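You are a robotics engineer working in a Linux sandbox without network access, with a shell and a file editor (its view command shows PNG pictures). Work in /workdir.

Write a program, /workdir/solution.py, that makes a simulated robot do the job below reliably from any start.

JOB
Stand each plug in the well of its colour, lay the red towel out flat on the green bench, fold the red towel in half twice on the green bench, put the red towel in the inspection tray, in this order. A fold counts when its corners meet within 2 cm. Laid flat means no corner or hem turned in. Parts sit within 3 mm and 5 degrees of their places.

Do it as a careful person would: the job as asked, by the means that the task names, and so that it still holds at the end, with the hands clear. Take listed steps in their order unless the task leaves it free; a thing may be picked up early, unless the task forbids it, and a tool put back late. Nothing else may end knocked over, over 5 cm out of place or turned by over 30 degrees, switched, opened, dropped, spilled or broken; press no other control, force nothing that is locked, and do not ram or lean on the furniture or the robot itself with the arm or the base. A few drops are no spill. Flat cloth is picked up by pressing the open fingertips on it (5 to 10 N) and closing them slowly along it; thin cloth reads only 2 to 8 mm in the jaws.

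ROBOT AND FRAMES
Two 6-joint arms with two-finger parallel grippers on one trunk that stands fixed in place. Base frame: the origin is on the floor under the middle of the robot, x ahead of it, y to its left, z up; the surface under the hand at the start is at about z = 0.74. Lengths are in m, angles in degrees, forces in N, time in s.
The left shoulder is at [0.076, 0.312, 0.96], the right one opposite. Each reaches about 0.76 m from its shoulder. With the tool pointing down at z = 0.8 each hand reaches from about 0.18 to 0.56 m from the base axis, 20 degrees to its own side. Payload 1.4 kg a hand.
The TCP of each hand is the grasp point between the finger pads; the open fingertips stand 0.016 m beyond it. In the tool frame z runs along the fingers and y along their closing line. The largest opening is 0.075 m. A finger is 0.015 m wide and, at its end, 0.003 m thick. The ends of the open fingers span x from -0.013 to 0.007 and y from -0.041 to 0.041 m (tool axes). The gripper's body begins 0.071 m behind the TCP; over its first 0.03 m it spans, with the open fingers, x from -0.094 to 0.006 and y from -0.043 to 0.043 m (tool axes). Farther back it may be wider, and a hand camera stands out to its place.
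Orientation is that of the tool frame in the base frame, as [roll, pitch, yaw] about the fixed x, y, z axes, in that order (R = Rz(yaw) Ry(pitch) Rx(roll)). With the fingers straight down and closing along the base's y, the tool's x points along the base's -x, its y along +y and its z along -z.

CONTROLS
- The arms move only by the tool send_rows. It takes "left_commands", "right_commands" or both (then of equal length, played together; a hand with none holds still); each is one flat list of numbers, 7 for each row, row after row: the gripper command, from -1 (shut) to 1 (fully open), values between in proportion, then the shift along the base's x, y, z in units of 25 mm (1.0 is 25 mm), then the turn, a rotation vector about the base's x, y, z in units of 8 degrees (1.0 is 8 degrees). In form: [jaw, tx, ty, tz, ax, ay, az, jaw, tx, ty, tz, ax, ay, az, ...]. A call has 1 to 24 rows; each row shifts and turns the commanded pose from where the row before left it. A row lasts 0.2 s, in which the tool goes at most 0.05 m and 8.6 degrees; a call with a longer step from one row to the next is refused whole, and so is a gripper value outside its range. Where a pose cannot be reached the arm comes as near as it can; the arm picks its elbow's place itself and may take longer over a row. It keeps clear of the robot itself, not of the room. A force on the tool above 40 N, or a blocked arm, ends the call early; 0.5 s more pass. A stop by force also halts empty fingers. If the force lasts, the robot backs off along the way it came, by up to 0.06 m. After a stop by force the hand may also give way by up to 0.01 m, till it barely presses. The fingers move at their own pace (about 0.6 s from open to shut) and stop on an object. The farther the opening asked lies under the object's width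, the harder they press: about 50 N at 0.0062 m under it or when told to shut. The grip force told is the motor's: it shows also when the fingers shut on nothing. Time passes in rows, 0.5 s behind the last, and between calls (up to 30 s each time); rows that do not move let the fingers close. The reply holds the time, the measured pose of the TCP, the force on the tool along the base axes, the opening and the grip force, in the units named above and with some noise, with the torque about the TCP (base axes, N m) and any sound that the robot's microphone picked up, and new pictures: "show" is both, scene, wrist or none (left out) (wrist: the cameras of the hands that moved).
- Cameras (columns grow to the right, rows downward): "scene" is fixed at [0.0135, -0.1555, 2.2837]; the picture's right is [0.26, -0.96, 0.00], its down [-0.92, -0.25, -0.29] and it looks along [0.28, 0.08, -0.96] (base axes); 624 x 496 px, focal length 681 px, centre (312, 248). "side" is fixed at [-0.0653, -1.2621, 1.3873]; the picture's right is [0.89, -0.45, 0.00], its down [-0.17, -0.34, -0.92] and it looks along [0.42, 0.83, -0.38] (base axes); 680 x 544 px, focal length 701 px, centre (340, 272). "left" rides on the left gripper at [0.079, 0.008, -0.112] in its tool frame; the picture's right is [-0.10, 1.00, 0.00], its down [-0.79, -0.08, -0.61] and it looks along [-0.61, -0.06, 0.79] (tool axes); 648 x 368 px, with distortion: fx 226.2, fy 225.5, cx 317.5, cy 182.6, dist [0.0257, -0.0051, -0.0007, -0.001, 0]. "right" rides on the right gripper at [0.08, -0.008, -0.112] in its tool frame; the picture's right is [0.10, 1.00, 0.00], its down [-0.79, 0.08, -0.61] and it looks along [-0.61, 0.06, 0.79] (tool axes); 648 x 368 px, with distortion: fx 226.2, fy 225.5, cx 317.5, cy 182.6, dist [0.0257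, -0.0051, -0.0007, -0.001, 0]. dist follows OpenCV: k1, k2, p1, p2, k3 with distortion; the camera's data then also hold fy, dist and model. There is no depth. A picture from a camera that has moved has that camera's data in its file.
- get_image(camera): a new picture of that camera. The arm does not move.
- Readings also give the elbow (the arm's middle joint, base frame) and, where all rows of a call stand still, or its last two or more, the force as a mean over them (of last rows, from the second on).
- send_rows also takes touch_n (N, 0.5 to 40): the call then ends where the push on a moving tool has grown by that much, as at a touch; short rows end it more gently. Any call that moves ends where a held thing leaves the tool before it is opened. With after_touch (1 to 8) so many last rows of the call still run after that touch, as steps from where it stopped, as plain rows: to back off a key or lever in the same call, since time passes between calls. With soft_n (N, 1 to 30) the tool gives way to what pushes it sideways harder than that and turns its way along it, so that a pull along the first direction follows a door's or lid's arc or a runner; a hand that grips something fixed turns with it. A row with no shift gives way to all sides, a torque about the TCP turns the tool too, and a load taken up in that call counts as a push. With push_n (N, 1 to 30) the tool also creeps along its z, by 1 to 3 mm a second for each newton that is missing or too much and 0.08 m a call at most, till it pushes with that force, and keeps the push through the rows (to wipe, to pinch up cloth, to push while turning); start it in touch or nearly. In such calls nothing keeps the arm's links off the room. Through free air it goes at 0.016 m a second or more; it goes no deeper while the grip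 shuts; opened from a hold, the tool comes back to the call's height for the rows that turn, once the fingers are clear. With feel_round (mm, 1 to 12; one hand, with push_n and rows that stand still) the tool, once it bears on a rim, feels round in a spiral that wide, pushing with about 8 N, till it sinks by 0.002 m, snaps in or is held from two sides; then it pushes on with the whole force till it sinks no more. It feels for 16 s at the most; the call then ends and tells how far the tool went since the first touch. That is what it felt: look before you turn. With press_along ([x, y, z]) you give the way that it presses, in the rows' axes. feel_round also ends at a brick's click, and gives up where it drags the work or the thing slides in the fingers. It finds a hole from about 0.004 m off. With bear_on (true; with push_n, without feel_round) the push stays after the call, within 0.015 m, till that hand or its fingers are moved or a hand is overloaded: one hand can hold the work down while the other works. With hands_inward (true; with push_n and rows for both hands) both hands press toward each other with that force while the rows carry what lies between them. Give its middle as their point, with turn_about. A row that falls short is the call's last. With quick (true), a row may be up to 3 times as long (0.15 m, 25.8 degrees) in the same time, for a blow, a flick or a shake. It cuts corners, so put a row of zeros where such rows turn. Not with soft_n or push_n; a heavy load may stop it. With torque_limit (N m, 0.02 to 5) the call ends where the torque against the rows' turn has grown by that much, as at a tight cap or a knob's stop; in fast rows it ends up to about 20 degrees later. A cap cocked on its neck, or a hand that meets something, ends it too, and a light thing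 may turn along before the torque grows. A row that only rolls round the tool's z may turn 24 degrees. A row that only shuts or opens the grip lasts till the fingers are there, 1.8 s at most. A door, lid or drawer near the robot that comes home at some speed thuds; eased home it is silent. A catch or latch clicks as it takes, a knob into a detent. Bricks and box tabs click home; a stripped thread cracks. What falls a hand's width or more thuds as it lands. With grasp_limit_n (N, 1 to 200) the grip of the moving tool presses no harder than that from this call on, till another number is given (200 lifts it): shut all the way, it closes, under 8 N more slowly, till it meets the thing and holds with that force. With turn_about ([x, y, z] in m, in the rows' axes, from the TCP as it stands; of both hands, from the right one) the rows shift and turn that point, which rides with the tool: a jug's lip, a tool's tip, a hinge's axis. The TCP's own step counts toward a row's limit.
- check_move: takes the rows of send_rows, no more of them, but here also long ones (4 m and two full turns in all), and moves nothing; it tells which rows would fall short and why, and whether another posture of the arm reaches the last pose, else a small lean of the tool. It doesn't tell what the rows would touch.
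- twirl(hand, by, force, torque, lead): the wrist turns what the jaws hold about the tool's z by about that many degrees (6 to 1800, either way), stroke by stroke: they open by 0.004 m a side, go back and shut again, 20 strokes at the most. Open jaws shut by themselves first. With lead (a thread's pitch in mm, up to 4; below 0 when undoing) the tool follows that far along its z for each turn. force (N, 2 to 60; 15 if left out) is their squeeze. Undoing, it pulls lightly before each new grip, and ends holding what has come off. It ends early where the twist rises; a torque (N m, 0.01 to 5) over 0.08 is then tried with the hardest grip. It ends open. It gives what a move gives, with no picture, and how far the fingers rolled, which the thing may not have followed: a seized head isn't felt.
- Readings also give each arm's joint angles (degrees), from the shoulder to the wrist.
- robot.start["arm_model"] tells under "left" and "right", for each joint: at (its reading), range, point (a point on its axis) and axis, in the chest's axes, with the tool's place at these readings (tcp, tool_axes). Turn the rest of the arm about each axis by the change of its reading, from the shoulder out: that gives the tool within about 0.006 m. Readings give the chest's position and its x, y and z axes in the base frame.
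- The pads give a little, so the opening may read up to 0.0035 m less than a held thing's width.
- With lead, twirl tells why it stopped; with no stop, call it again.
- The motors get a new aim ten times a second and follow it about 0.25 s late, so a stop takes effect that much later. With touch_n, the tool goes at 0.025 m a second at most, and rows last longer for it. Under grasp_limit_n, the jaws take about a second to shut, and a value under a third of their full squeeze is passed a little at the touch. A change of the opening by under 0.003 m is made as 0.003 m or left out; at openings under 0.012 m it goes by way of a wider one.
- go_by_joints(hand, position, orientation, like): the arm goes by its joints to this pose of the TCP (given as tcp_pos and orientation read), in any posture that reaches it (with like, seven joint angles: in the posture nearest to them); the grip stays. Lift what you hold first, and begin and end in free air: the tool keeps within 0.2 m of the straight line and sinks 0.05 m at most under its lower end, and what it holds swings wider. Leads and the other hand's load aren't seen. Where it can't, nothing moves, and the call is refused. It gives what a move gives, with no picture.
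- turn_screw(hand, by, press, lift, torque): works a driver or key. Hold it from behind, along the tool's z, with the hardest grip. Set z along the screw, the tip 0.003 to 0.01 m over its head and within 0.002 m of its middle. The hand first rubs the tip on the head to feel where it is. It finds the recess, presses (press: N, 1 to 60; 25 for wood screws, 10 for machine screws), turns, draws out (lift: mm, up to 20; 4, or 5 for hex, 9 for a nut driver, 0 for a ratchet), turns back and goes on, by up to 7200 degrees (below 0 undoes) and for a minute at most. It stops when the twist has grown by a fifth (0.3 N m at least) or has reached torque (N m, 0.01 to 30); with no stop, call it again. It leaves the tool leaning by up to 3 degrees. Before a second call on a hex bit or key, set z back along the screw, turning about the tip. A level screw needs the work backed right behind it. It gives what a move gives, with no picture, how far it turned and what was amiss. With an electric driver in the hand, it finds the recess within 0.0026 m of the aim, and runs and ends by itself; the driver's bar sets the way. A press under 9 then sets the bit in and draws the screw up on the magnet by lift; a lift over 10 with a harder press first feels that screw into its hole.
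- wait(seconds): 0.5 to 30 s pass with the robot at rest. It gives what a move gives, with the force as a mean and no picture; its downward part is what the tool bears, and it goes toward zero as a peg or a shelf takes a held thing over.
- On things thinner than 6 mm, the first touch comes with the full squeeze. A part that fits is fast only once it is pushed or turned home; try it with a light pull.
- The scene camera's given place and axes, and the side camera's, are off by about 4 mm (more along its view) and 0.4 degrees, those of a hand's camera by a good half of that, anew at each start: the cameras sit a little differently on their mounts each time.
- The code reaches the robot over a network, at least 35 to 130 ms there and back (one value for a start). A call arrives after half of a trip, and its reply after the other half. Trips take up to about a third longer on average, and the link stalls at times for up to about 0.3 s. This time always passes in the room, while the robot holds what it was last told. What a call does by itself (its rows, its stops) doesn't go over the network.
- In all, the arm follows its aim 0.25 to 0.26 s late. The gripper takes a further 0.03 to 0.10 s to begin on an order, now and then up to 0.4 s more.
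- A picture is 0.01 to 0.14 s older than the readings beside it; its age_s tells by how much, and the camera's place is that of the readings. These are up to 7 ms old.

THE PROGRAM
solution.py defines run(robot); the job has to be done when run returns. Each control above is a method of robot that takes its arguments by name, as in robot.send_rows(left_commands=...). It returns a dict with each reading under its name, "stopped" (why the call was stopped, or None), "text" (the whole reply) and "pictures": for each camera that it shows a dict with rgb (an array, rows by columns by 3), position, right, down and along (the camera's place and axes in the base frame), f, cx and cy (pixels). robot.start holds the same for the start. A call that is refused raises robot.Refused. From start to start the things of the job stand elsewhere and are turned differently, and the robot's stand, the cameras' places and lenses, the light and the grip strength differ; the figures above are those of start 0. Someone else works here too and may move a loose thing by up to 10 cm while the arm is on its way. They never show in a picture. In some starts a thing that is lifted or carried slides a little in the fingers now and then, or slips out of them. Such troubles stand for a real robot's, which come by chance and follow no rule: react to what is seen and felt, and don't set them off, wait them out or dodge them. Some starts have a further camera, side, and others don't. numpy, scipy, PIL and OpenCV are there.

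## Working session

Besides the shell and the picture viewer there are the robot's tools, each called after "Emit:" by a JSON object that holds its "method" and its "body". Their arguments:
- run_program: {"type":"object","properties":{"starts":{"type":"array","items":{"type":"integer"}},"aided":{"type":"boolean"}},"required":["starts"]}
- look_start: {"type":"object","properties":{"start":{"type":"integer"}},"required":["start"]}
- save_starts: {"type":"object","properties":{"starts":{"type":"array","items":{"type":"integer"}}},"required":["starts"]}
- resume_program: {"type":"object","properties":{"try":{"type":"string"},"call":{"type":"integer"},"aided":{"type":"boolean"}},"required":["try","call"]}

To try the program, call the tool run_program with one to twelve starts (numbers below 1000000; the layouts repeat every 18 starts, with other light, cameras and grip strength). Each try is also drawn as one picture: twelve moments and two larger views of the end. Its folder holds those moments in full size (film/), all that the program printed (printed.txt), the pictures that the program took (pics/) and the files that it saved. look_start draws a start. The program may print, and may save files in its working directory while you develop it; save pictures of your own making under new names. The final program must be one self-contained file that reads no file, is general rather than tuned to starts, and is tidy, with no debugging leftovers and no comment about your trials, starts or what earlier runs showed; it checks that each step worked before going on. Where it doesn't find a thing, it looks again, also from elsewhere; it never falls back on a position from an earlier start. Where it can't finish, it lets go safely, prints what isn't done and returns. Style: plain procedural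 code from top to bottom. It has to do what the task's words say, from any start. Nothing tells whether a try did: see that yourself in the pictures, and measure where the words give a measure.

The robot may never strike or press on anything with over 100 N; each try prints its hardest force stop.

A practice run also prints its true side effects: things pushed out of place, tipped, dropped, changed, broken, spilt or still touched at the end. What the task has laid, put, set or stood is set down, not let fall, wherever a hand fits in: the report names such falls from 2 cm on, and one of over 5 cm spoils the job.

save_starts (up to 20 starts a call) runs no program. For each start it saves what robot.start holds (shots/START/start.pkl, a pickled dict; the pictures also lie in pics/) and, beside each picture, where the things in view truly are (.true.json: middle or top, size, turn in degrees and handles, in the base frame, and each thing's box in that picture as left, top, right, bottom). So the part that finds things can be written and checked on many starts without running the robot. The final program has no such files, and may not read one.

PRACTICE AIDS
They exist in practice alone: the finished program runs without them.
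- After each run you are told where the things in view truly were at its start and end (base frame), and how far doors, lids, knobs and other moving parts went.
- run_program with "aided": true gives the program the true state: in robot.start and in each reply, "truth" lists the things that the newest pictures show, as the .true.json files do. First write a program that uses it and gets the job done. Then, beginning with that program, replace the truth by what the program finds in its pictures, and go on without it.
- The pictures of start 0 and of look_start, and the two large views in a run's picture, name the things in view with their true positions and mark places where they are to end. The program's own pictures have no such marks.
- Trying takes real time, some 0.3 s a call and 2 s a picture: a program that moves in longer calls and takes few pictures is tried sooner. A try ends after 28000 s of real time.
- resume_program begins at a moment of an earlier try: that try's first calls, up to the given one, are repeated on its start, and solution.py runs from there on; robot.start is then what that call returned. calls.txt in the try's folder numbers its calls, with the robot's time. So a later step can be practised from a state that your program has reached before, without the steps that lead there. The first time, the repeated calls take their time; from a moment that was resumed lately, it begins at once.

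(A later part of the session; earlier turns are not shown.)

```bash
cd /workdir; cat src/30_views.py src/40_motion.py
```

```text
# ---------------------------------------------------------------- pictures and the fixed things in them

def raw_view(picture):
    rgb = np.asarray(picture["rgb"], np.float32)
    return Record(rgb=rgb, place=np.array(picture["position"], float),
                  axes=np.stack([picture["right"], picture["down"], picture["along"]], 1).astype(float),
                  focal=np.array([picture["f"], picture.get("fy", picture["f"])]),
                  centre=np.array([picture["cx"], picture["cy"]]),
                  dist=np.array(picture.get("dist", np.zeros(5)), float))


def add_colours(view):
    """Take the colour cast out by the greys in the picture, and add maps of the colours that matter."""
    some = view.rgb[::4, ::4].reshape(-1, 3)
    some = some[(some.min(1) > 25) & (some.max(1) < 245)]
    shares = some / some.mean(1, keepdims=True)
    cast = np.ones(3)
    for width in (0.14, 0.09, 0.06):
        grey = length(shares - cast) < width
        cast = np.median(shares[grey], 0) if grey.sum() > 50 else cast
    view.rgb = (view.rgb / cast).astype(np.float32)
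    view.soft = cv2.GaussianBlur(view.rgb, (0, 0), 0.7)
    red, green, blue = np.moveaxis(view.soft, -1, 0)
    view.light = (red + green + blue) / 3
    total = 3 * view.light + 30
    view.bench = np.clip(np.minimum(green - red, 1.6 * (green - blue)) / total / 0.09, -0.3, 1.2)
    view.wood = np.clip(np.minimum(red - blue, 1.6 * (green - blue)) / total / 0.13, -0.3, 1.2)
    view.red = (red - green - np.abs(green - blue)) / total / 0.25
    view.shades = handle_shades(view)
    return view


def rectangle_edges(half, count):
    """Points on the sides of a rectangle about the origin, and the way inward at each."""
    points, inward = [], []
    for axis, sign in itertools.product((0, 1), (-1, 1)):
        n = max(4, int(count * half[1 - axis] / half.sum() / 2))
        side = np.zeros((n, 3))
        side[:, axis] = sign * half[axis]
        side[:, 1 - axis] = np.linspace(-0.94, 0.94, n) * half[1 - axis]
        points.append(side)
        inward.append(np.tile(-sign * np.eye(3)[axis], (n, 1)))
    return np.vstack(points), np.vstack(inward)


def bench_edges():
    points, inward = rectangle_edges(BENCH_HALF, 260)
    return Record(points=points - BENCH_BEVEL * EZ, inward=inward, colour="bench")


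def in_rack(rack, points):
    """From the frame of the wooden rack of wells (its middle and heading) to the bench frame."""
    return np.asarray(points, float) @ rotation(EZ * rack[2]).T + [rack[0], rack[1], 0.0]


def well_place(rack, colour):
    return in_rack(rack, WELLS_MIDDLE + (2.5 - COLOURS.index(colour)) * WELL_PITCH * EY)


def tray_height(job, points, margin=0.0):
    """How high the tray stands at these places, with its rim and its rack made wider by a margin."""
    local = ((at_height(points, 0.0) - at_height(job.rack, 0.0)) @ rotation(EZ * job.rack[2]))[..., :2]
    from_floor = np.abs(local - [TRAY_AHEAD, 0]).max(-1)
    high = (from_floor < TRAY_HALF + 0.008 + margin) | np.all(np.abs(local) < RACK_HALF + 0.008 + margin, -1)
    return np.where(from_floor < TRAY_HALF - margin, TRAY_FLOOR, high * RACK_TOP)


def rack_edges(rack):
    points, inward = rectangle_edges(RACK_HALF, 90)
    return Record(points=in_rack(rack, points + RACK_TOP * EZ), inward=inward @ rotation(EZ * rack[2]).T, colour="wood")


def well_edges(rack, colours):
    ring = np.array([direction(angle) for angle in np.arange(16) * np.pi / 8])
    points = [well_place(rack, c) + ring * (FOOT_RADIUS[c] + 0.0003) + (RACK_TOP - 0.0015) * EZ for c in colours]
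    return Record(points=np.reshape(points, (-1, 3)), inward=np.tile(ring, (len(colours), 1)), colour="well")


def edge_pixels(view, edges):
    """Which of the edge points are in view, their pixels, and the way inward in the picture."""
    pixels = project(view, edges.points)
    seen = in_picture(view, pixels, 3) & (unit(edges.points - view.place) @ view.axes[:, 2] > 0.45)
    along = project(view, edges.points + 0.001 * np.cross(edges.inward, EZ)) - pixels
    across = unit(along[:, ::-1] * [-1, 1])
    across *= np.sign(np.sum(across * (project(view, edges.points + 0.001 * edges.inward) - pixels), 1))[:, None]
    return np.flatnonzero(seen), pixels[seen], across[seen]


def find_edges(view, edges, span):
    """Search across each edge, span pixels either way. Returns the indices, pixels and normals of the finds."""
    index, pixels, across = edge_pixels(view, edges)
    if len(index) == 0:
        return index, pixels, across
    steps = np.arange(-span - 2, span + 2.1, 0.5)
    lines = pixels[:, None] + steps[None, :, None] * across[:, None]
    if edges.colour == "well":
        light = sample(view.light, lines)
        rise = (light[:, 8:] - light[:, :-8]) / (light[:, 8:] + 10) * (sample(view.wood, lines)[:, 8:] > 0.5) * 1.5
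    else:
        colour = sample(getattr(view, edges.colour), lines)
        rise = colour[:, 8:] - np.maximum(colour[:, :-8], 0)
    usable = in_picture(view, lines) & (sample(view.hidden, lines) < 0.5)
    rise = rise * (usable[:, 8:] & usable[:, :-8])
    best = np.argmax(rise - 0.1 * np.abs(steps[4:-4]) / max(span, 4), 1)
    rows = np.arange(len(best))
    found = rise[rows, best] > 0.4
    near = best[:, None] + np.arange(9)
    slope = length(np.gradient(sample(view.soft, lines), axis=1))[rows[:, None], near]
    weight = np.maximum(slope - 0.5 * slope.max(1, keepdims=True), 0) + 1e-9
    offset = (weight * steps[near]).sum(1) / weight.sum(1)
    return index[found], (pixels + offset[:, None] * across)[found], across[found]


def fit_edges(view_of, edges_of, doubt, spans, start=None):
    """Fit parameters (expected to be zero within the covariance doubt) so that model edges meet those in a picture.
    Returns them, their new covariance, and how many points agree."""
    values = np.zeros(len(doubt)) if start is None else start
    whiten = np.linalg.cholesky(np.linalg.inv(doubt)).T
    for span in spans:
        finds = [find_edges(view_of(values), edges, span) if span < 6 or edges.colour != "well" else None
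                 for edges in edges_of(values)]
        scale = max(0.6, span / 7)

        def misses(trial):
            view = view_of(trial)
            return np.concatenate([np.sum((project(view, edges.points[find[0]]) - find[1]) * find[2], 1)
                                   for edges, find in zip(edges_of(trial), finds) if find is not None])

        for _ in range(5):
            miss = misses(values)
            slopes = np.stack([(misses(values + 1e-5 * step) - miss) / 1e-5 for step in np.eye(len(values))], 1)
            weight = 1 / (1 + (miss / scale) ** 2) / (2 * scale)
            system = np.vstack([slopes * weight[:, None], whiten])
            values = values - np.linalg.lstsq(system, np.r_[miss * weight, whiten @ values], rcond=None)[0]
    return values, np.linalg.inv(system.T @ system), int(np.sum(np.abs(misses(values)) < 1.0))


def find_bench(job):
    """Set the bench frame from the scene camera, and correct that camera by the bench's known shape."""
    view = add_colours(raw_view(job.robot.get_image(camera="scene")["pictures"]["scene"]))
    view.hidden = np.zeros_like(view.light)
    parts = blobs(grown(shrunk(view.bench > 0.5, 1), 1))
    if not parts:
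        return False
    green = sum(part for part in parts if part.sum() > 0.02 * parts[0].sum()) > 0
    middle, short, long, yaw = bounding_rectangle(on_plane(view, np.argwhere(green)[:, ::-1], BENCH_Z))
    if max(abs(short - 2 * BENCH_HALF[0]), abs(long - 2 * BENCH_HALF[1])) > 0.08:
        return False
    yaw += np.pi * (direction(yaw)[:2] @ middle < 0)

    def from_bench(change):
        origin, frame = at_height(middle + change[:2], BENCH_Z), rotation(EZ * (yaw + change[2]))
        moved = nudged(view, change[3:])
        moved.place, moved.axes = (moved.place - origin) @ frame, frame.T @ moved.axes
        return moved

    doubt = np.diag(np.array([0.03, 0.03, 0.05, 0.004, 0.004, 0.012, 0.006, 0.006, 0.006]) ** 2)
    change, _, agreeing = fit_edges(from_bench, lambda _: [bench_edges()], doubt, (16, 8, 4, 2.5))
    job.origin, job.frame = at_height(middle + change[:2], BENCH_Z), rotation(EZ * (yaw + change[2]))
    job.scene = from_bench(change)
    return agreeing > 90


def scene_view(job, reply=None):
    picture = (reply or job.robot.get_image(camera="scene"))["pictures"]["scene"]
    view = add_colours(raw_view(picture))
    view.place, view.axes = job.scene.place, job.scene.axes
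    view.hidden = (arm_mask(job, view, "left") | arm_mask(job, view, "right") | stand_mask(job, view)).astype(np.float32)
    dev_view(job, "scene", view, picture)  #DEV
    return view


def rack_likeness(view, rack):
    """How well the view shows wood on the rack, neither wood nor bench in the tray, and bench round the two."""
    def mean(image, points):
        pixels = project(view, in_rack(rack, points))
        seen = sample(view.hidden, pixels) < 0.5
        return np.sum(np.clip(sample(image, pixels), 0, 1) * seen) / max(seen.sum(), 1)

    grid = np.stack(np.meshgrid(*[np.linspace(-0.9, 0.9, 12)] * 2), -1).reshape(-1, 2)
    ring = rectangle_edges(np.array([0.19, 0.145]), 60)[0] + (TRAY_AHEAD - RACK_HALF[0]) * EX
    return (mean(view.wood, at_height(grid * RACK_HALF, RACK_TOP)) + mean(view.bench, ring)
            - mean(np.maximum(view.wood, view.bench), at_height(grid * TRAY_HALF + [TRAY_AHEAD, 0], TRAY_FLOOR)))


def find_rack(view):
    """Middle and heading of the wooden rack of wells, which lies across the near end of the tray; or None.
    A part of it may be hidden."""
    wood = top_view(view, view.wood, RACK_TOP) > 0.55
    wood &= np.all(np.abs(map_points()[..., :2]) < BENCH_HALF, -1)
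    guesses = []
    for part in blobs(shrunk(grown(wood, 2), 2))[:4]:
        middle, *sides, yaw = bounding_rectangle(map_place(np.argwhere(part)))
        for quarter, flush in itertools.product(range(4), itertools.product((-1, 0, 1), repeat=2)):
            spare, turn = RACK_HALF - np.roll(sides, quarter) / 2, yaw + quarter * np.pi / 2
            if spare.min() > -0.012 and part.sum() * CELL ** 2 > 0.004:
                guesses.append(np.r_[middle + rotation(EZ * turn)[:2, :2] @ (flush * spare), turn])
    if not guesses:
        return None
    guess = max(guesses, key=lambda rack: rack_likeness(view, rack))
    change, _, agreeing = fit_edges(lambda _: view, lambda change: [rack_edges(guess + change)],
                                    np.diag([0.01, 0.01, 0.08]) ** 2, (5, 3, 2))
    return guess + change if agreeing > 28 and rack_likeness(view, guess + change) > 0.65 else None


# ---------------------------------------------------------------- moving

def finger_corners(opening, side):
    """Corners of a hull round one finger, in the tool frame."""
    levels = ((TIP, -0.010, 0.003), (-0.064, -0.094, 0.027))
    return np.array([[x, side * (opening / 2 + y), z] for z, back, thick in levels
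                     for x in (back, 0.006) for y in (0.0, thick)])


def arm_balls(job, hand, q, opening=FULL_OPEN):
    """Middles and radii of balls that cover the hand and the arm, in the bench frame."""
    place, axes, (shoulder, elbow, wrist, cuff) = chain(hand, q)
    half = opening / 2
    tool = np.array([[-0.002, side * (half + 0.002), 0.008, 0.009] for side in (-1, 1)]
                    + [[-0.018, side * (half + 0.006), -0.022, 0.022] for side in (-1, 1)]
                    + [[x, side * (half + 0.010), -0.056, 0.020] for side in (-1, 1) for x in (-0.008, -0.044, -0.078)]
                    + [[-0.044, 0, -0.085, 0.056], [-0.044, 0, -0.140, 0.036], [0.030, 0, -0.125, 0.020],
                       [0.085, 0, -0.117, 0.028]])
    motor = cuff + 0.055 * unit(np.cross(cuff - wrist, np.cross(EZ, direction(q[0]))))
    links = [motor, cuff, (cuff + wrist) / 2, *np.linspace(wrist, elbow, 6), *np.linspace(elbow, shoulder, 5)[1:]]
    middles = np.vstack([place + tool[:, :3] @ axes.T, links])
    return (middles - job.origin) @ job.frame, np.r_[tool[:, 3], 0.04, 0.045, 0.06, [0.045] * 5, 0.06, [0.045] * 4]


def arm_mask(job, view, hand):
    """The pixels of a view that an arm may cover."""
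    mask = np.zeros(view.light.shape, np.uint8)
    for middle, radius in zip(*arm_balls(job, hand, read_joints(job, hand), job.reply[hand + "_grip_width"])):
        depth = (middle - view.place) @ view.axes[:, 2]
        if depth > 0.4 * length(middle - view.place):
            size = view.focal[0] * (1.15 * radius + 0.015) * length(middle - view.place) / depth ** 2
            cv2.circle(mask, tuple(np.round(project(view, middle)).astype(int).tolist()), int(size), 1, -1)
    return mask > 0


def stand_mask(job, view):
    """The pixels of a view that the slab under the arms covers."""
    return shape_mask(view, (np.array(list(itertools.product(*np.transpose(SLAB)))) - job.origin) @ job.frame)


def box_distance(points, low, high):
    return length(np.maximum(np.maximum(low - points, points - high), 0))


def leaflet_distance(job, points):
    if job.leaflet is None:
        return np.ones(np.shape(points)[:-1])
    local = (points - job.leaflet.foot) @ job.leaflet.axes
    return box_distance(local, [0, -job.leaflet.half, -0.2], [0.3, job.leaflet.half, 0.315])


def fixed_distance(job, points):
    """Distance of points from the robot's own stand, from the leaflet and from the row of plugs once it is complete."""
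    in_base = points @ job.frame.T + job.origin
    distances = [box_distance(in_base, *SLAB), box_distance(in_base, *POST), leaflet_distance(job, points)]
    if len(job.seated) == len(COLOURS):
        distances.append(box_distance((points - in_rack(job.rack, WELLS_MIDDLE)) @ rotation(EZ * job.rack[2]), *PLUG_ROW))
    return np.min(distances, 0)


def arm_gap(balls, others):
    return (length(balls[0][:, None] - others[0]) - balls[1][:, None] - others[1]).min()


def room(job, hand, q, opening=FULL_OPEN, other=None):
    """Least gap between this arm and the stand, the leaflet and the other arm."""
    middles, radii = arm_balls(job, hand, q, opening)
    gap = (fixed_distance(job, middles) - radii)[:-2].min()
    return gap if other is None else min(gap, arm_gap((middles, radii), other))


def other_hand(hand):
    return HANDS[1 - HANDS.index(hand)]


def is_holding(job, hand):
    return job.arms[hand].least_width > 0


def other_balls(job, hand):
    return arm_balls(job, other_hand(hand), read_joints(job, other_hand(hand)))


def send(job, rows, **options):
    """Play rows (by hand) in calls of 24 at most, until one is stopped."""
    count = len(next(iter(rows.values())))
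    show = options.pop("show", None)
    for first in range(0, count, 24):
        commands = {hand + "_commands": np.ravel(steps[first:first + 24]).tolist() for hand, steps in rows.items()}
        last = {"show": show} if show and first + 24 >= count else {}
        job.reply = job.robot.send_rows(**commands, **options, **last)
        for hand in HANDS:
            if job.reply[hand + "_grip_width"] < job.arms[hand].least_width:
                job.arms[hand].least_width = -1.0
                raise Slipped("it slipped out of the %s hand" % hand)
        if job.reply["stopped"]:
            return False
    return True


def jaw(job, hand):
    return float(np.clip(2 * job.arms[hand].opening / FULL_OPEN - 1, -1, 1))


def follow(job, paths, speed=0.15, rest=0, **options):
    """Lead hands through poses of the motors (base frame) in straight lines, in step with each other."""
    rows = {hand: [] for hand in paths}
    here = {hand: read_pose(job.reply, hand) for hand in paths}
    for goals in zip(*paths.values()):
        goals = dict(zip(paths, goals))
        steps = {hand: np.r_[(goals[hand][0] - here[hand][0]) / 0.025,
                             np.degrees(rotation_vector(goals[hand][1] @ here[hand][1].T)) / 8] for hand in paths}
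        count = max(1, *(int(np.ceil(max(length(step[:3]) / (8 * speed), length(step[3:]) / min(1.0, 8 * speed))))
                         for step in steps.values()))
        for hand in paths:
            rows[hand] += [[jaw(job, hand), *steps[hand] / count]] * count
        here = goals
    for hand in paths:
        rows[hand] += [[jaw(job, hand), 0, 0, 0, 0, 0, 0]] * rest
    return send(job, rows, **options)


def move(job, paths, **options):
    """Lead hands through true poses (bench frame) in straight lines."""
    return follow(job, {hand: [chain(hand, motor_joints(job, hand, np.asarray(place, float), axes))[:2]
                               for place, axes in path] for hand, path in paths.items()}, **options)


def shift(job, hand, by, **options):
    place, axes = read_pose(job.reply, hand)
    return follow(job, {hand: [(place + job.frame @ by, axes)]}, **options)


def set_jaws(job, hands, opening, rows=1, **options):
    """Open or shut the jaws of one hand or of several, over so many rows."""
    steps = {}
    for hand in [hands] if isinstance(hands, str) else hands:
        before = 2 * job.reply[hand + "_grip_width"] / FULL_OPEN - 1
        job.arms[hand].opening, job.arms[hand].least_width = opening, -1.0
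        steps[hand] = [[value, 0, 0, 0, 0, 0, 0] for value in np.linspace(min(before, 1), jaw(job, hand), rows + 1)[1:]]
    return send(job, steps, **options)


def joint_path(job, hand, goal, height):
    """Joint angles from here to the goal with the fingertips at least so high, clear of everything; or None."""
    here, other = read_joints(job, hand), other_balls(job, hand)
    opening = job.reply[hand + "_grip_width"]

    def raised(q, by):
        place, axes, _ = chain(hand, q)
        return joints_for(hand, place + by * EZ, axes)

    def tip_height(q):
        return chain(hand, q)[0][2] - TIP - job.origin[2]

    wanted = min(0.015, room(job, hand, here, opening, other) - 0.003, room(job, hand, goal, opening, other) - 0.003)
    lowest = min(height, tip_height(here), tip_height(goal)) - 0.01
    folded = lambda q: np.r_[q[0], FOLDED[1:5], q[5]]
    for stops in ([], [raised((here + goal) / 2, 0.05)], [raised(here, 0.06), raised(goal, 0.06)],
                  [raised(here, 0.14), raised(goal, 0.14)], [folded((here + goal) / 2)], [folded(here), folded(goal)]):
        stops = [here, *stops, goal]
        path = []
        for a, b in zip(stops, stops[1:]):
            turn = np.degrees(max(np.abs(b - a).max(), length(rotation_vector(chain(hand, b)[1] @ chain(hand, a)[1].T))))
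            path += list(np.linspace(a, b, 2 + int(max(turn / 7.5, length(chain(hand, b)[0] - chain(hand, a)[0]) / 0.036)))[1:])
        if all(slack(q) > min(0, slack(here)) and tip_height(q) > lowest and room(job, hand, q, opening, other) > wanted
               for q in path):
            return path
    return None


def swing(job, hand, goal, height=0.10, beside=False, **options):
    """Go through free air to these joint angles. The other arm makes way, unless this one is to work beside it."""
    path = joint_path(job, hand, goal, height)
    tight = path is None or min(arm_gap(arm_balls(job, hand, q), other_balls(job, hand)) for q in path) < 0.05
    if tight and not beside and not is_holding(job, other_hand(hand)):
        park(job, other_hand(hand), away=True)
        path = joint_path(job, hand, goal, height)
    if path is None:
        raise Trouble("the %s arm has no clear way" % hand)
    return follow(job, {hand: [chain(hand, q)[:2] for q in path]}, **{"speed": 0.22, **options})


def travel(job, hand, place, axes, height=0.10, beside=False, **options):
    """Go to a pose by way of free air: up, across and down."""
    here, held = pose(job, hand)
    if here[2] - TIP < height - 0.01:
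        move(job, {hand: [(at_height(here, height + TIP), held)]})
    if place[2] - TIP >= height - 0.01:
        return swing(job, hand, motor_joints(job, hand, place, axes), height, beside, **options)
    swing(job, hand, motor_joints(job, hand, at_height(place, height + TIP), axes), height, beside)
    return move(job, {hand: [(place, axes)]}, **options)


FOLDED = np.radians([0, -28, 118, 82, 0, 0])


def covered_share(job, hand, q, points):
    """The share of these points that the arm would hide from the scene camera."""
    middles, radii = arm_balls(job, hand, q)
    sights = unit(points - job.scene.place)
    off = length(np.cross(sights[:, None], middles - job.scene.place))
    return np.mean(np.any(off < 1.15 * radii + 0.02, 1))


def park(job, hand, keep_in_view=None, away=False):
    """Fold the arm out of the way of the other one, or out of the scene camera's sight of some points."""
    here = read_joints(job, hand)
    if keep_in_view is not None and covered_share(job, hand, here, keep_in_view) == 0:
        return
    outward = 1 if hand == "left" else -1
    choices = [np.r_[np.radians(turn) * outward, FOLDED[1:]] for turn in ([75] if away else range(-60, 136, 15))]
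    cost = lambda q: abs(q[0] - here[0]) + (0 if away else 300 * covered_share(job, hand, q, keep_in_view))
    place, axes = pose(job, hand)
    if place[2] < 0.10:
        move(job, {hand: [(at_height(place, 0.11), axes)]})
    for q in sorted(choices, key=cost):
        if np.abs(q - here).max() < 0.05:
            return
        path = joint_path(job, hand, q, 0.10)
        if path is not None:
            follow(job, {hand: [chain(hand, step)[:2] for step in path]}, speed=0.22)
            return
```

```bash
cd /workdir; cat src/50_calibrate.py src/60_plugs.py
```

```text
# ---------------------------------------------------------------- the hand cameras, which also calibrate the arms

def gripper_mask(view, place, axes, opening):
    mask = np.zeros(view.light.shape, np.uint8)
    body = np.array([[x, y, z] for x, z in ((0.008, -0.060), (-0.094, -0.060), (0.008, -0.13)) for y in (-0.048, 0.048)])
    for corners in (finger_corners(opening, -1), finger_corners(opening, 1), body):
        pixels = np.clip(project(view, place + corners @ axes.T), -2000, 2000)
        cv2.fillConvexPoly(mask, cv2.convexHull(pixels.astype(np.int32)), 1)
    return mask > 0


def camera_slopes(job, hand, q):
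    """How the camera's place and turn depend on the arm's errors."""
    errors = job.arms[hand].errors
    place, axes = camera_pose(job, hand, q, errors)
    moved = [camera_pose(job, hand, q, errors + 1e-4 * step) for step in np.eye(len(errors))]
    return np.stack([np.r_[p - place, rotation_vector(a @ axes.T)] for p, a in moved], 1) / 1e-4


def rough_turn(view, edge_sets, pivot):
    """The turn of the camera about the fingertips that best lays the model edges on those in the picture."""
    smooth = {edges.colour: cv2.GaussianBlur(getattr(view, edges.colour), (0, 0), 2) for edges in edge_sets}
    best = (-np.inf, None)
    for turn in itertools.product(np.arange(-9, 9.1, 1.5), np.arange(-9, 9.1, 1.5), (-3, -1, 1, 3)):
        turn = np.radians(turn)
        change = np.r_[np.cross(turn, view.place - pivot), turn]
        score = -200 * turn @ turn
        for edges in edge_sets:
            _, pixels, across = edge_pixels(nudged(view, change), edges)
            if len(pixels):
                rise = np.diff(sample(smooth[edges.colour], np.stack([pixels - 5 * across, pixels + 5 * across], 1)))
                score += np.sum(np.maximum(rise[:, 0], 0) * (sample(view.hidden, pixels) < 0.5))
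        best = max(best, (score, change), key=lambda entry: entry[0])
    return best[1]


def with_picture(job, camera):
    """The latest readings with a new picture."""
    return {**job.reply, "pictures": job.robot.get_image(camera=camera)["pictures"]}


def hand_view(job, hand, reply=None):
    """A picture from a hand's camera. The edges of the bench and the rack in it fix where that camera truly is,
    and improve the estimate of the arm's errors. view.tool is the true pose of the tool."""
    job.reply = reply or with_picture(job, hand)
    picture = job.reply["pictures"][hand]
    arm, q = job.arms[hand], read_joints(job, hand)
    view = add_colours(raw_view(picture))
    view.place, view.axes = camera_pose(job, hand, q, arm.errors)
    place, axes = true_pose(job, hand, q)
    view.gripper = gripper_mask(view, place, axes, job.reply[hand + "_grip_width"])
    view.hidden = (grown(view.gripper, 4) | arm_mask(job, view, other_hand(hand)) | stand_mask(job, view)).astype(np.float32)
    edge_sets = [bench_edges()]
    if job.rack is not None:
        edge_sets += [rack_edges(job.rack)] + [well_edges(job.rack, [c]) for c in COLOURS if c not in job.seated]
    slopes = camera_slopes(job, hand, q)
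    doubt = slopes @ arm.doubt @ slopes.T + np.diag([0.0012] * 3 + [0.004] * 3) ** 2
    unsure = np.trace(doubt[3:, 3:]) > 0.025 ** 2
    start = rough_turn(view, edge_sets[:2], place) if unsure else None
    change, left, view.agreeing = fit_edges(lambda change: nudged(view, change), lambda _: edge_sets, doubt,
                                            (12, 7, 4, 2.5) if unsure else (7, 4, 2.5), start)
    surprise = change @ np.linalg.solve(doubt, change)
    note("view", hand, "agree", view.agreeing, "surprise", round(surprise, 1), change[:3] * 1000, np.degrees(change[3:]))  #DEV
    if view.agreeing >= 15 and surprise < 40:
        gain = arm.doubt @ slopes.T @ np.linalg.inv(doubt)
        arm.errors = arm.errors + gain @ change
        arm.doubt = arm.doubt - gain @ (doubt - left) @ gain.T
        view = nudged(view, change)
    else:
        view.agreeing = 0
    axes = view.axes @ (rotation(arm.errors[15:18]) @ arm.mount_axes).T
    view.tool = view.place - axes @ (arm.mount_place + arm.errors[12:15]), axes
    dev_view(job, hand, view, picture)  #DEV
    return view


def finger_tip(view, pixel):
    """The end of the dark finger near this pixel, or None if the background hides it."""
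    offsets = np.stack(np.meshgrid(np.arange(-10, 10.1, 0.25), np.arange(-10, 16.1, 0.25)), -1)
    patch = sample(view.light, pixel + offsets)
    dark, bright = np.percentile(patch[-24:], 15), np.median(patch[:12])
    if bright < 1.6 * dark or patch[:12].min() < (dark + bright) / 2:
        return None
    finger = blobs(patch < (dark + bright) / 2)[0]
    top = np.argmax(finger.sum(1) >= 8)
    if not 8 < top < 72 or finger[top + 12].sum() > 36:
        return None
    return pixel + offsets[top:top + 6][finger[top:top + 6]].mean(0)


def fit_mount(job, hand, view):
    """Improve the estimate of the camera's mount by where it sees the fingertips. Returns how many it saw."""
    arm, seen = job.arms[hand], 0
    for side in (-1, 1):
        tip = np.array([0.0052, side * (job.reply[hand + "_grip_width"] / 2 + 0.002), TIP])

        def expected(errors):
            mounted = {"place": arm.mount_place + errors[12:15], "axes": rotation(errors[15:18]) @ arm.mount_axes}
            return project(Record(**{**vars(view), **mounted}), tip)

        pixel = expected(arm.errors)
        found = finger_tip(view, pixel)
        if found is not None:
            slopes = np.stack([expected(arm.errors + 1e-4 * step) - pixel for step in np.eye(len(arm.errors))], 1) / 1e-4
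            doubt = slopes @ arm.doubt @ slopes.T + 0.5 ** 2 * np.eye(2)
            note("  tip", hand, side, found - pixel)  #DEV
            if (found - pixel) @ np.linalg.solve(doubt, found - pixel) < 20:
                gain = arm.doubt @ slopes.T @ np.linalg.inv(doubt)
                arm.errors, arm.doubt = arm.errors + gain @ (found - pixel), arm.doubt - gain @ slopes @ arm.doubt
                seen += 1
    return seen


def fit_arm(job, hand, replies):
    """Fit an arm's errors to some pictures. The first fit can go astray, so each picture in turn is tried as the first.
    Returns how many pictures agree."""
    arm, fits = job.arms[hand], []
    usual = arm.errors, arm.doubt
    for first in range(len(replies)):
        (arm.errors, arm.doubt), agreeing = usual, []
        for reply in replies[first:] + replies[:first]:
            view = hand_view(job, hand, reply)
            fit_mount(job, hand, view)
            agreeing.append(view.agreeing)
        fits.append(Record(total=sum(agreeing), good=np.sum(np.array(agreeing) > 35), errors=arm.errors, doubt=arm.doubt))
        note("calibrated", hand, agreeing, np.degrees(arm.errors[:9]), arm.errors[9:15] * 1000)  #DEV
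        if fits[-1].good >= max(3, 0.7 * len(replies)):
            break
    best = max(fits, key=lambda fit: fit.total)
    arm.errors, arm.doubt, job.reply = best.errors, best.doubt, replies[-1]
    return best.good


def calibrate(job, hand):
    """Look at the bench from poses all over the arm's range, to learn its errors and its camera's mount."""
    base, replies = arm_base(job, hand), []
    for x, y, turn in ((-0.22, 0.15, 0), (-0.25, 0.36, 40), (-0.10, 0.36, -30), (-0.12, 0.0, 35), (-0.25, -0.10, -40),
                       (-0.22, -0.32, 10), (-0.10, -0.32, -35), (-0.30, 0.10, 70)):
        out, distance = heading([x, y] - base[:2]), length([x, y] - base[:2])
        place = at_height(base + direction(out) * np.clip(distance, 0.27, 0.52), 0.17)
        axes = tool_axes(out / 2 + np.radians(turn), np.radians(np.interp(distance, [0.3, 0.52], [5, 35])), out)
        q = motor_joints(job, hand, place, axes)
        if distance < 0.75 and slack(q) > 3 and room(job, hand, q) > 0.025:
            swing(job, hand, q, rest=1)
            replies.append(with_picture(job, hand))
    if not replies or fit_arm(job, hand, replies) < 2:
        raise Trouble("the %s hand's camera could not be matched to the bench" % hand)


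def find_leaflet(view):
    """The leaning leaflet at the back of the bench: the middle of its foot, its axes and half its width; or None."""
    points = map_points()
    taken = (top_view(view, view.bench) < 0.5) & (top_view(view, view.red) < 0.5) & (top_view(view, view.light) > 0)
    pale = top_view(view, view.light) > 1.15 * np.median(view.light[view.bench > 0.6])
    paper = taken & pale & np.all(np.abs(points[..., :2]) < BENCH_HALF - 0.01, -1) & (points[..., 0] > -0.08)
    parts = [part for part in blobs(grown(shrunk(grown(paper, 2), 5), 3)) if part.sum() * CELL ** 2 > 0.02]
    if not parts:
        return None
    columns = np.flatnonzero(parts[0].any(0))
    front = map_place(np.stack([parts[0].argmax(0)[columns], columns], 1))
    best = max(((np.abs(front @ direction(yaw)[:2] - offset) < 0.004).sum(), yaw, offset)
               for yaw in np.radians(np.arange(-30, 30.1, 1)) for offset in np.sort(front @ direction(yaw)[:2])[:40:8])
    _, yaw, offset = best
    across = front[np.abs(front @ direction(yaw)[:2] - offset) < 0.006] @ direction(yaw + np.pi / 2)[:2]
    foot = offset * direction(yaw) + (across.min() + across.max()) / 2 * direction(yaw + np.pi / 2)
    return Record(foot=foot, axes=rotation(EZ * yaw) @ rotation(EY * np.radians(27)),
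                  half=max(0.215, np.ptp(across) / 2))


def survey(job):
    """Find the bench, the tray and the leaflet, and calibrate both arms against them."""
    for attempt in range(4):
        if find_bench(job):
            break
        for hand in HANDS:
            park(job, hand, away=True)
    else:
        raise Trouble("the bench was not found")
    everywhere = map_points()[::25, ::25].reshape(-1, 3)
    everywhere = everywhere[np.all(np.abs(everywhere[:, :2]) < BENCH_HALF, 1)]
    for attempt in range(4):
        for hand in HANDS:
            park(job, hand, everywhere if attempt % 2 == 0 else None, away=attempt % 2 == 1)
        view = scene_view(job)
        job.rack, job.leaflet = find_rack(view), find_leaflet(view)
        if job.rack is not None:
            break
    else:
        raise Trouble("the tray was not found")
    note("rack", job.rack, "leaflet", job.leaflet and (job.leaflet.foot, job.leaflet.half))  #DEV
    return view


def new_job(robot):
    return Record(robot=robot, reply=robot.start, origin=BENCH_Z * EZ, frame=np.eye(3), scene=None, rack=None,
                  leaflet=None, plugs={}, seated=set(), confirmed=set(), tries=dict.fromkeys(COLOURS, 0), misses=[],
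                  towel_map=None, arms={hand: new_arm(robot.start, hand) for hand in HANDS})


# ---------------------------------------------------------------- choosing how to hold a plug

def gripper_points(opening):
    """Points all over the fingers, the gripper's body and the camera, in the tool frame."""
    points = []
    for z in np.linspace(TIP, -0.064, 15):
        back, thick = np.interp(z, [-0.064, TIP], [-0.094, -0.010]), np.interp(z, [-0.064, TIP], [0.027, 0.003])
        points += [[x, side * (opening / 2 + y), z] for x in np.linspace(back, 0.006, 2 + int(-back / 0.006))
                   for y in (0, thick) for side in (-1, 1)]
    points += [[x, y, z] for x in np.linspace(-0.094, 0.006, 9) for y in np.linspace(-0.048, 0.048, 9) for z in (-0.066, -0.10)]
    points += [[x, y, z] for x, z in ((0.066, -0.122), (0.080, -0.111), (0.094, -0.100), (0.102, -0.110), (0.110, -0.121))
               for y in (-0.024, -0.008, 0.008, 0.024)]
    return np.array(points)


def height_chart(job, margin, without=None):
    """Heights of the hard things on the map, each made wider by a margin."""
    points = map_points()
    chart = tray_height(job, points, margin)
    for colour, plug in job.plugs.items():
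        if colour != without:
            for along, radius in ((0.005, FOOT_RADIUS[colour]), (FOOT_TOP, FOOT_RADIUS[colour]), (0.04, 0.008), (PLUG_TOP, 0.008)):
                middle = plug.foot + along * plug.up
                covered = length(points[..., :2] - middle[:2]) < radius + margin
                chart = np.maximum(chart, covered * (middle[2] + radius * length(plug.up[:2])))
    return chart.astype(np.float32)


def surroundings(job, without=None):
    """Height charts of what the gripper must not touch, and of what it had better not: without one plug, or else
    without the towel."""
    towel = np.minimum(2.5 * CELL * ndimage.distance_transform_edt(job.towel_map) + 0.015, 0.07) * job.towel_map * bool(without)
    return Record(hard=height_chart(job, 0.003, without), points=gripper_points(PLUG_OPENING),
                  soft=np.maximum(height_chart(job, 0.012, without), towel).astype(np.float32))


def pose_cost(job, around, hand, place, axes):
    """How awkward it is to come straight down to this pose; infinite if it cannot be done."""
    low, high = (motor_joints(job, hand, place + rise * EZ, axes) for rise in (0.0, CARRY_RISE))
    spare = min(slack(low), slack(high))
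    if spare < 2:
        return np.inf
    gap = min(room(job, hand, low, PLUG_OPENING), room(job, hand, high, PLUG_OPENING))
    points = place + around.points @ axes.T
    if gap < 0.004 or np.min(points[:, 2] - map_value(around.hard, points)) < 0.001:
        return np.inf
    brushed = np.maximum(map_value(around.soft, points) - points[:, 2], 0)
    return (3 * ramp(spare, 15, 2) + 3 * ramp(gap, 0.03, 0.004) + 12 * np.sqrt(brushed.sum())
            + abs(low[4]) + 0.3 * abs(low[5]))


def grip_place(colour, foot, up, axes):
    """Where the TCP goes to hold a plug by its handle: a little way onto the pads, with the fingertips off the ground."""
    place = foot + GRIP_HEIGHT * up - 0.002 * unit(np.cross(axes[:, 1], up)) * np.sign(axes[:, 2] @ up - 1e-6)
    lowest = min(place[2] + axes[2] @ [x, 0, TIP] for x in (-0.010, 0.006))
    return place + max(foot[2] - FOOT_RADIUS[colour] * length(up[:2]) + 0.003 - lowest, 0) * EZ


def ways_to_hold(job, around, colour, foot, up, choices, yaws=range(0, 360, 15)):
    """For each choice of hand and of lean from the plug's axis, the best way to hold a plug in this pose."""
    tilt, holds = rotation(unit(np.cross(EZ, up)) * np.arccos(min(up[2], 1))), {}
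    for (hand, lean), yaw in itertools.product(choices, yaws):
        axes = tilt @ tool_axes(heading(up) + np.radians(yaw), np.radians(lean))
        if abs(axes[2, 1]) < 0.2 and axes[2, 2] < 0:
            cost = pose_cost(job, around, hand, grip_place(colour, foot, up, axes), axes) + (np.arccos(min(-axes[2, 2], 1)) / 0.5) ** 2
            if cost < (holds[hand, lean].cost if (hand, lean) in holds else np.inf):
                holds[hand, lean] = Record(cost=cost, hand=hand, axes=axes, foot=foot, up=up)
    return holds


def free_spots(job, around):
    """Places on the bench with room for a plug and the fingers, those near the wells first."""
    points = map_points()
    taken = (around.soft > 0) | np.any(np.abs(points[..., :2]) > BENCH_HALF - 0.02, -1) | (leaflet_distance(job, points) < 0.05)
    spots = points[::20, ::20][ndimage.distance_transform_edt(~taken)[::20, ::20] * CELL > 0.035]
    return spots[np.argsort(length(spots[:, :2] - job.rack[:2] - [0.10, 0.15]))]


def ways_to_seat(job, around, colour):
    seats = ways_to_hold(job, around, colour, well_place(job.rack, colour) + WELL_FLOOR * EZ, EZ, HOLDS)
    for (_, lean), seat in seats.items():
        seat.cost += (max(lean, 0) / 17) ** 3
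    return seats


def plan_plug(job, colour):
    """How to take this plug and where to put it: in its well if one hold will do for both, else on the bench
    where another hold can take it on. None if there is no way."""
    around, plug = surroundings(job, colour), job.plugs[colour]
    takes, seats = ways_to_hold(job, around, colour, plug.foot, plug.up, HOLDS), ways_to_seat(job, around, colour)
    for take in takes.values():
        take.cost += 4 * sum(length(take.foot - missed.foot) < 0.02 and length(rotation_vector(take.axes.T @ missed.axes)) < 0.3
                             for missed in job.misses)
    cheapest = lambda holds: sorted(holds, key=lambda way: holds[way].cost)[:4]
    plans = [Record(cost=takes[way].cost + seats[way].cost + 5 * (plug.up[2] < 1), take=takes[way], put=seats[way], last=True)
             for way in takes if way in seats]
    if takes and seats and all(plan.cost > RELAY_COST + takes[cheapest(takes)[0]].cost + 1 for plan in plans):
        for spot in free_spots(job, around)[:80:2]:
            there = ways_to_hold(job, around, colour, spot, EZ, {*cheapest(takes), *cheapest(seats)}, range(0, 360, 30))
            onward = min([there[way].cost + seats[way].cost for way in cheapest(seats) if way in there] + [np.inf])
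            plans += [Record(cost=takes[way].cost + there[way].cost + onward + RELAY_COST, take=takes[way],
                             put=there[way], last=False) for way in cheapest(takes) if way in there and onward < np.inf]
    if seats and not plans and plug.up[2] < 0.7:
        plans = plans_to_turn(job, around, colour)
    return min(plans, key=lambda plan: plan.cost, default=None)


def plans_to_turn(job, around, colour):
    """Ways to lay a fallen plug down elsewhere, so that it can be stood up from there."""
    plug, plans = job.plugs[colour], []
    takes = ways_to_hold(job, around, colour, plug.foot, plug.up, itertools.product(HANDS, (90, 75, 60, 110, -90, -70, -50, -110)))
    for spot, turn in itertools.product(free_spots(job, around)[:80:4], np.arange(8) * np.pi / 4):
        up = direction(turn)
        foot = spot + FOOT_RADIUS[colour] * EZ - 0.025 * up
        there = ways_to_hold(job, around, colour, foot, up, [*takes, *itertools.product(HANDS, (54, 60))], (0, 180))
        onward = min([there[way].cost for way in there if way[1] in (54, 60)] + [np.inf])
        plans += [Record(cost=takes[way].cost + there[way].cost + onward, take=takes[way], put=there[way], last=False)
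                  for way in takes if way in there and onward < np.inf]
    return plans
```

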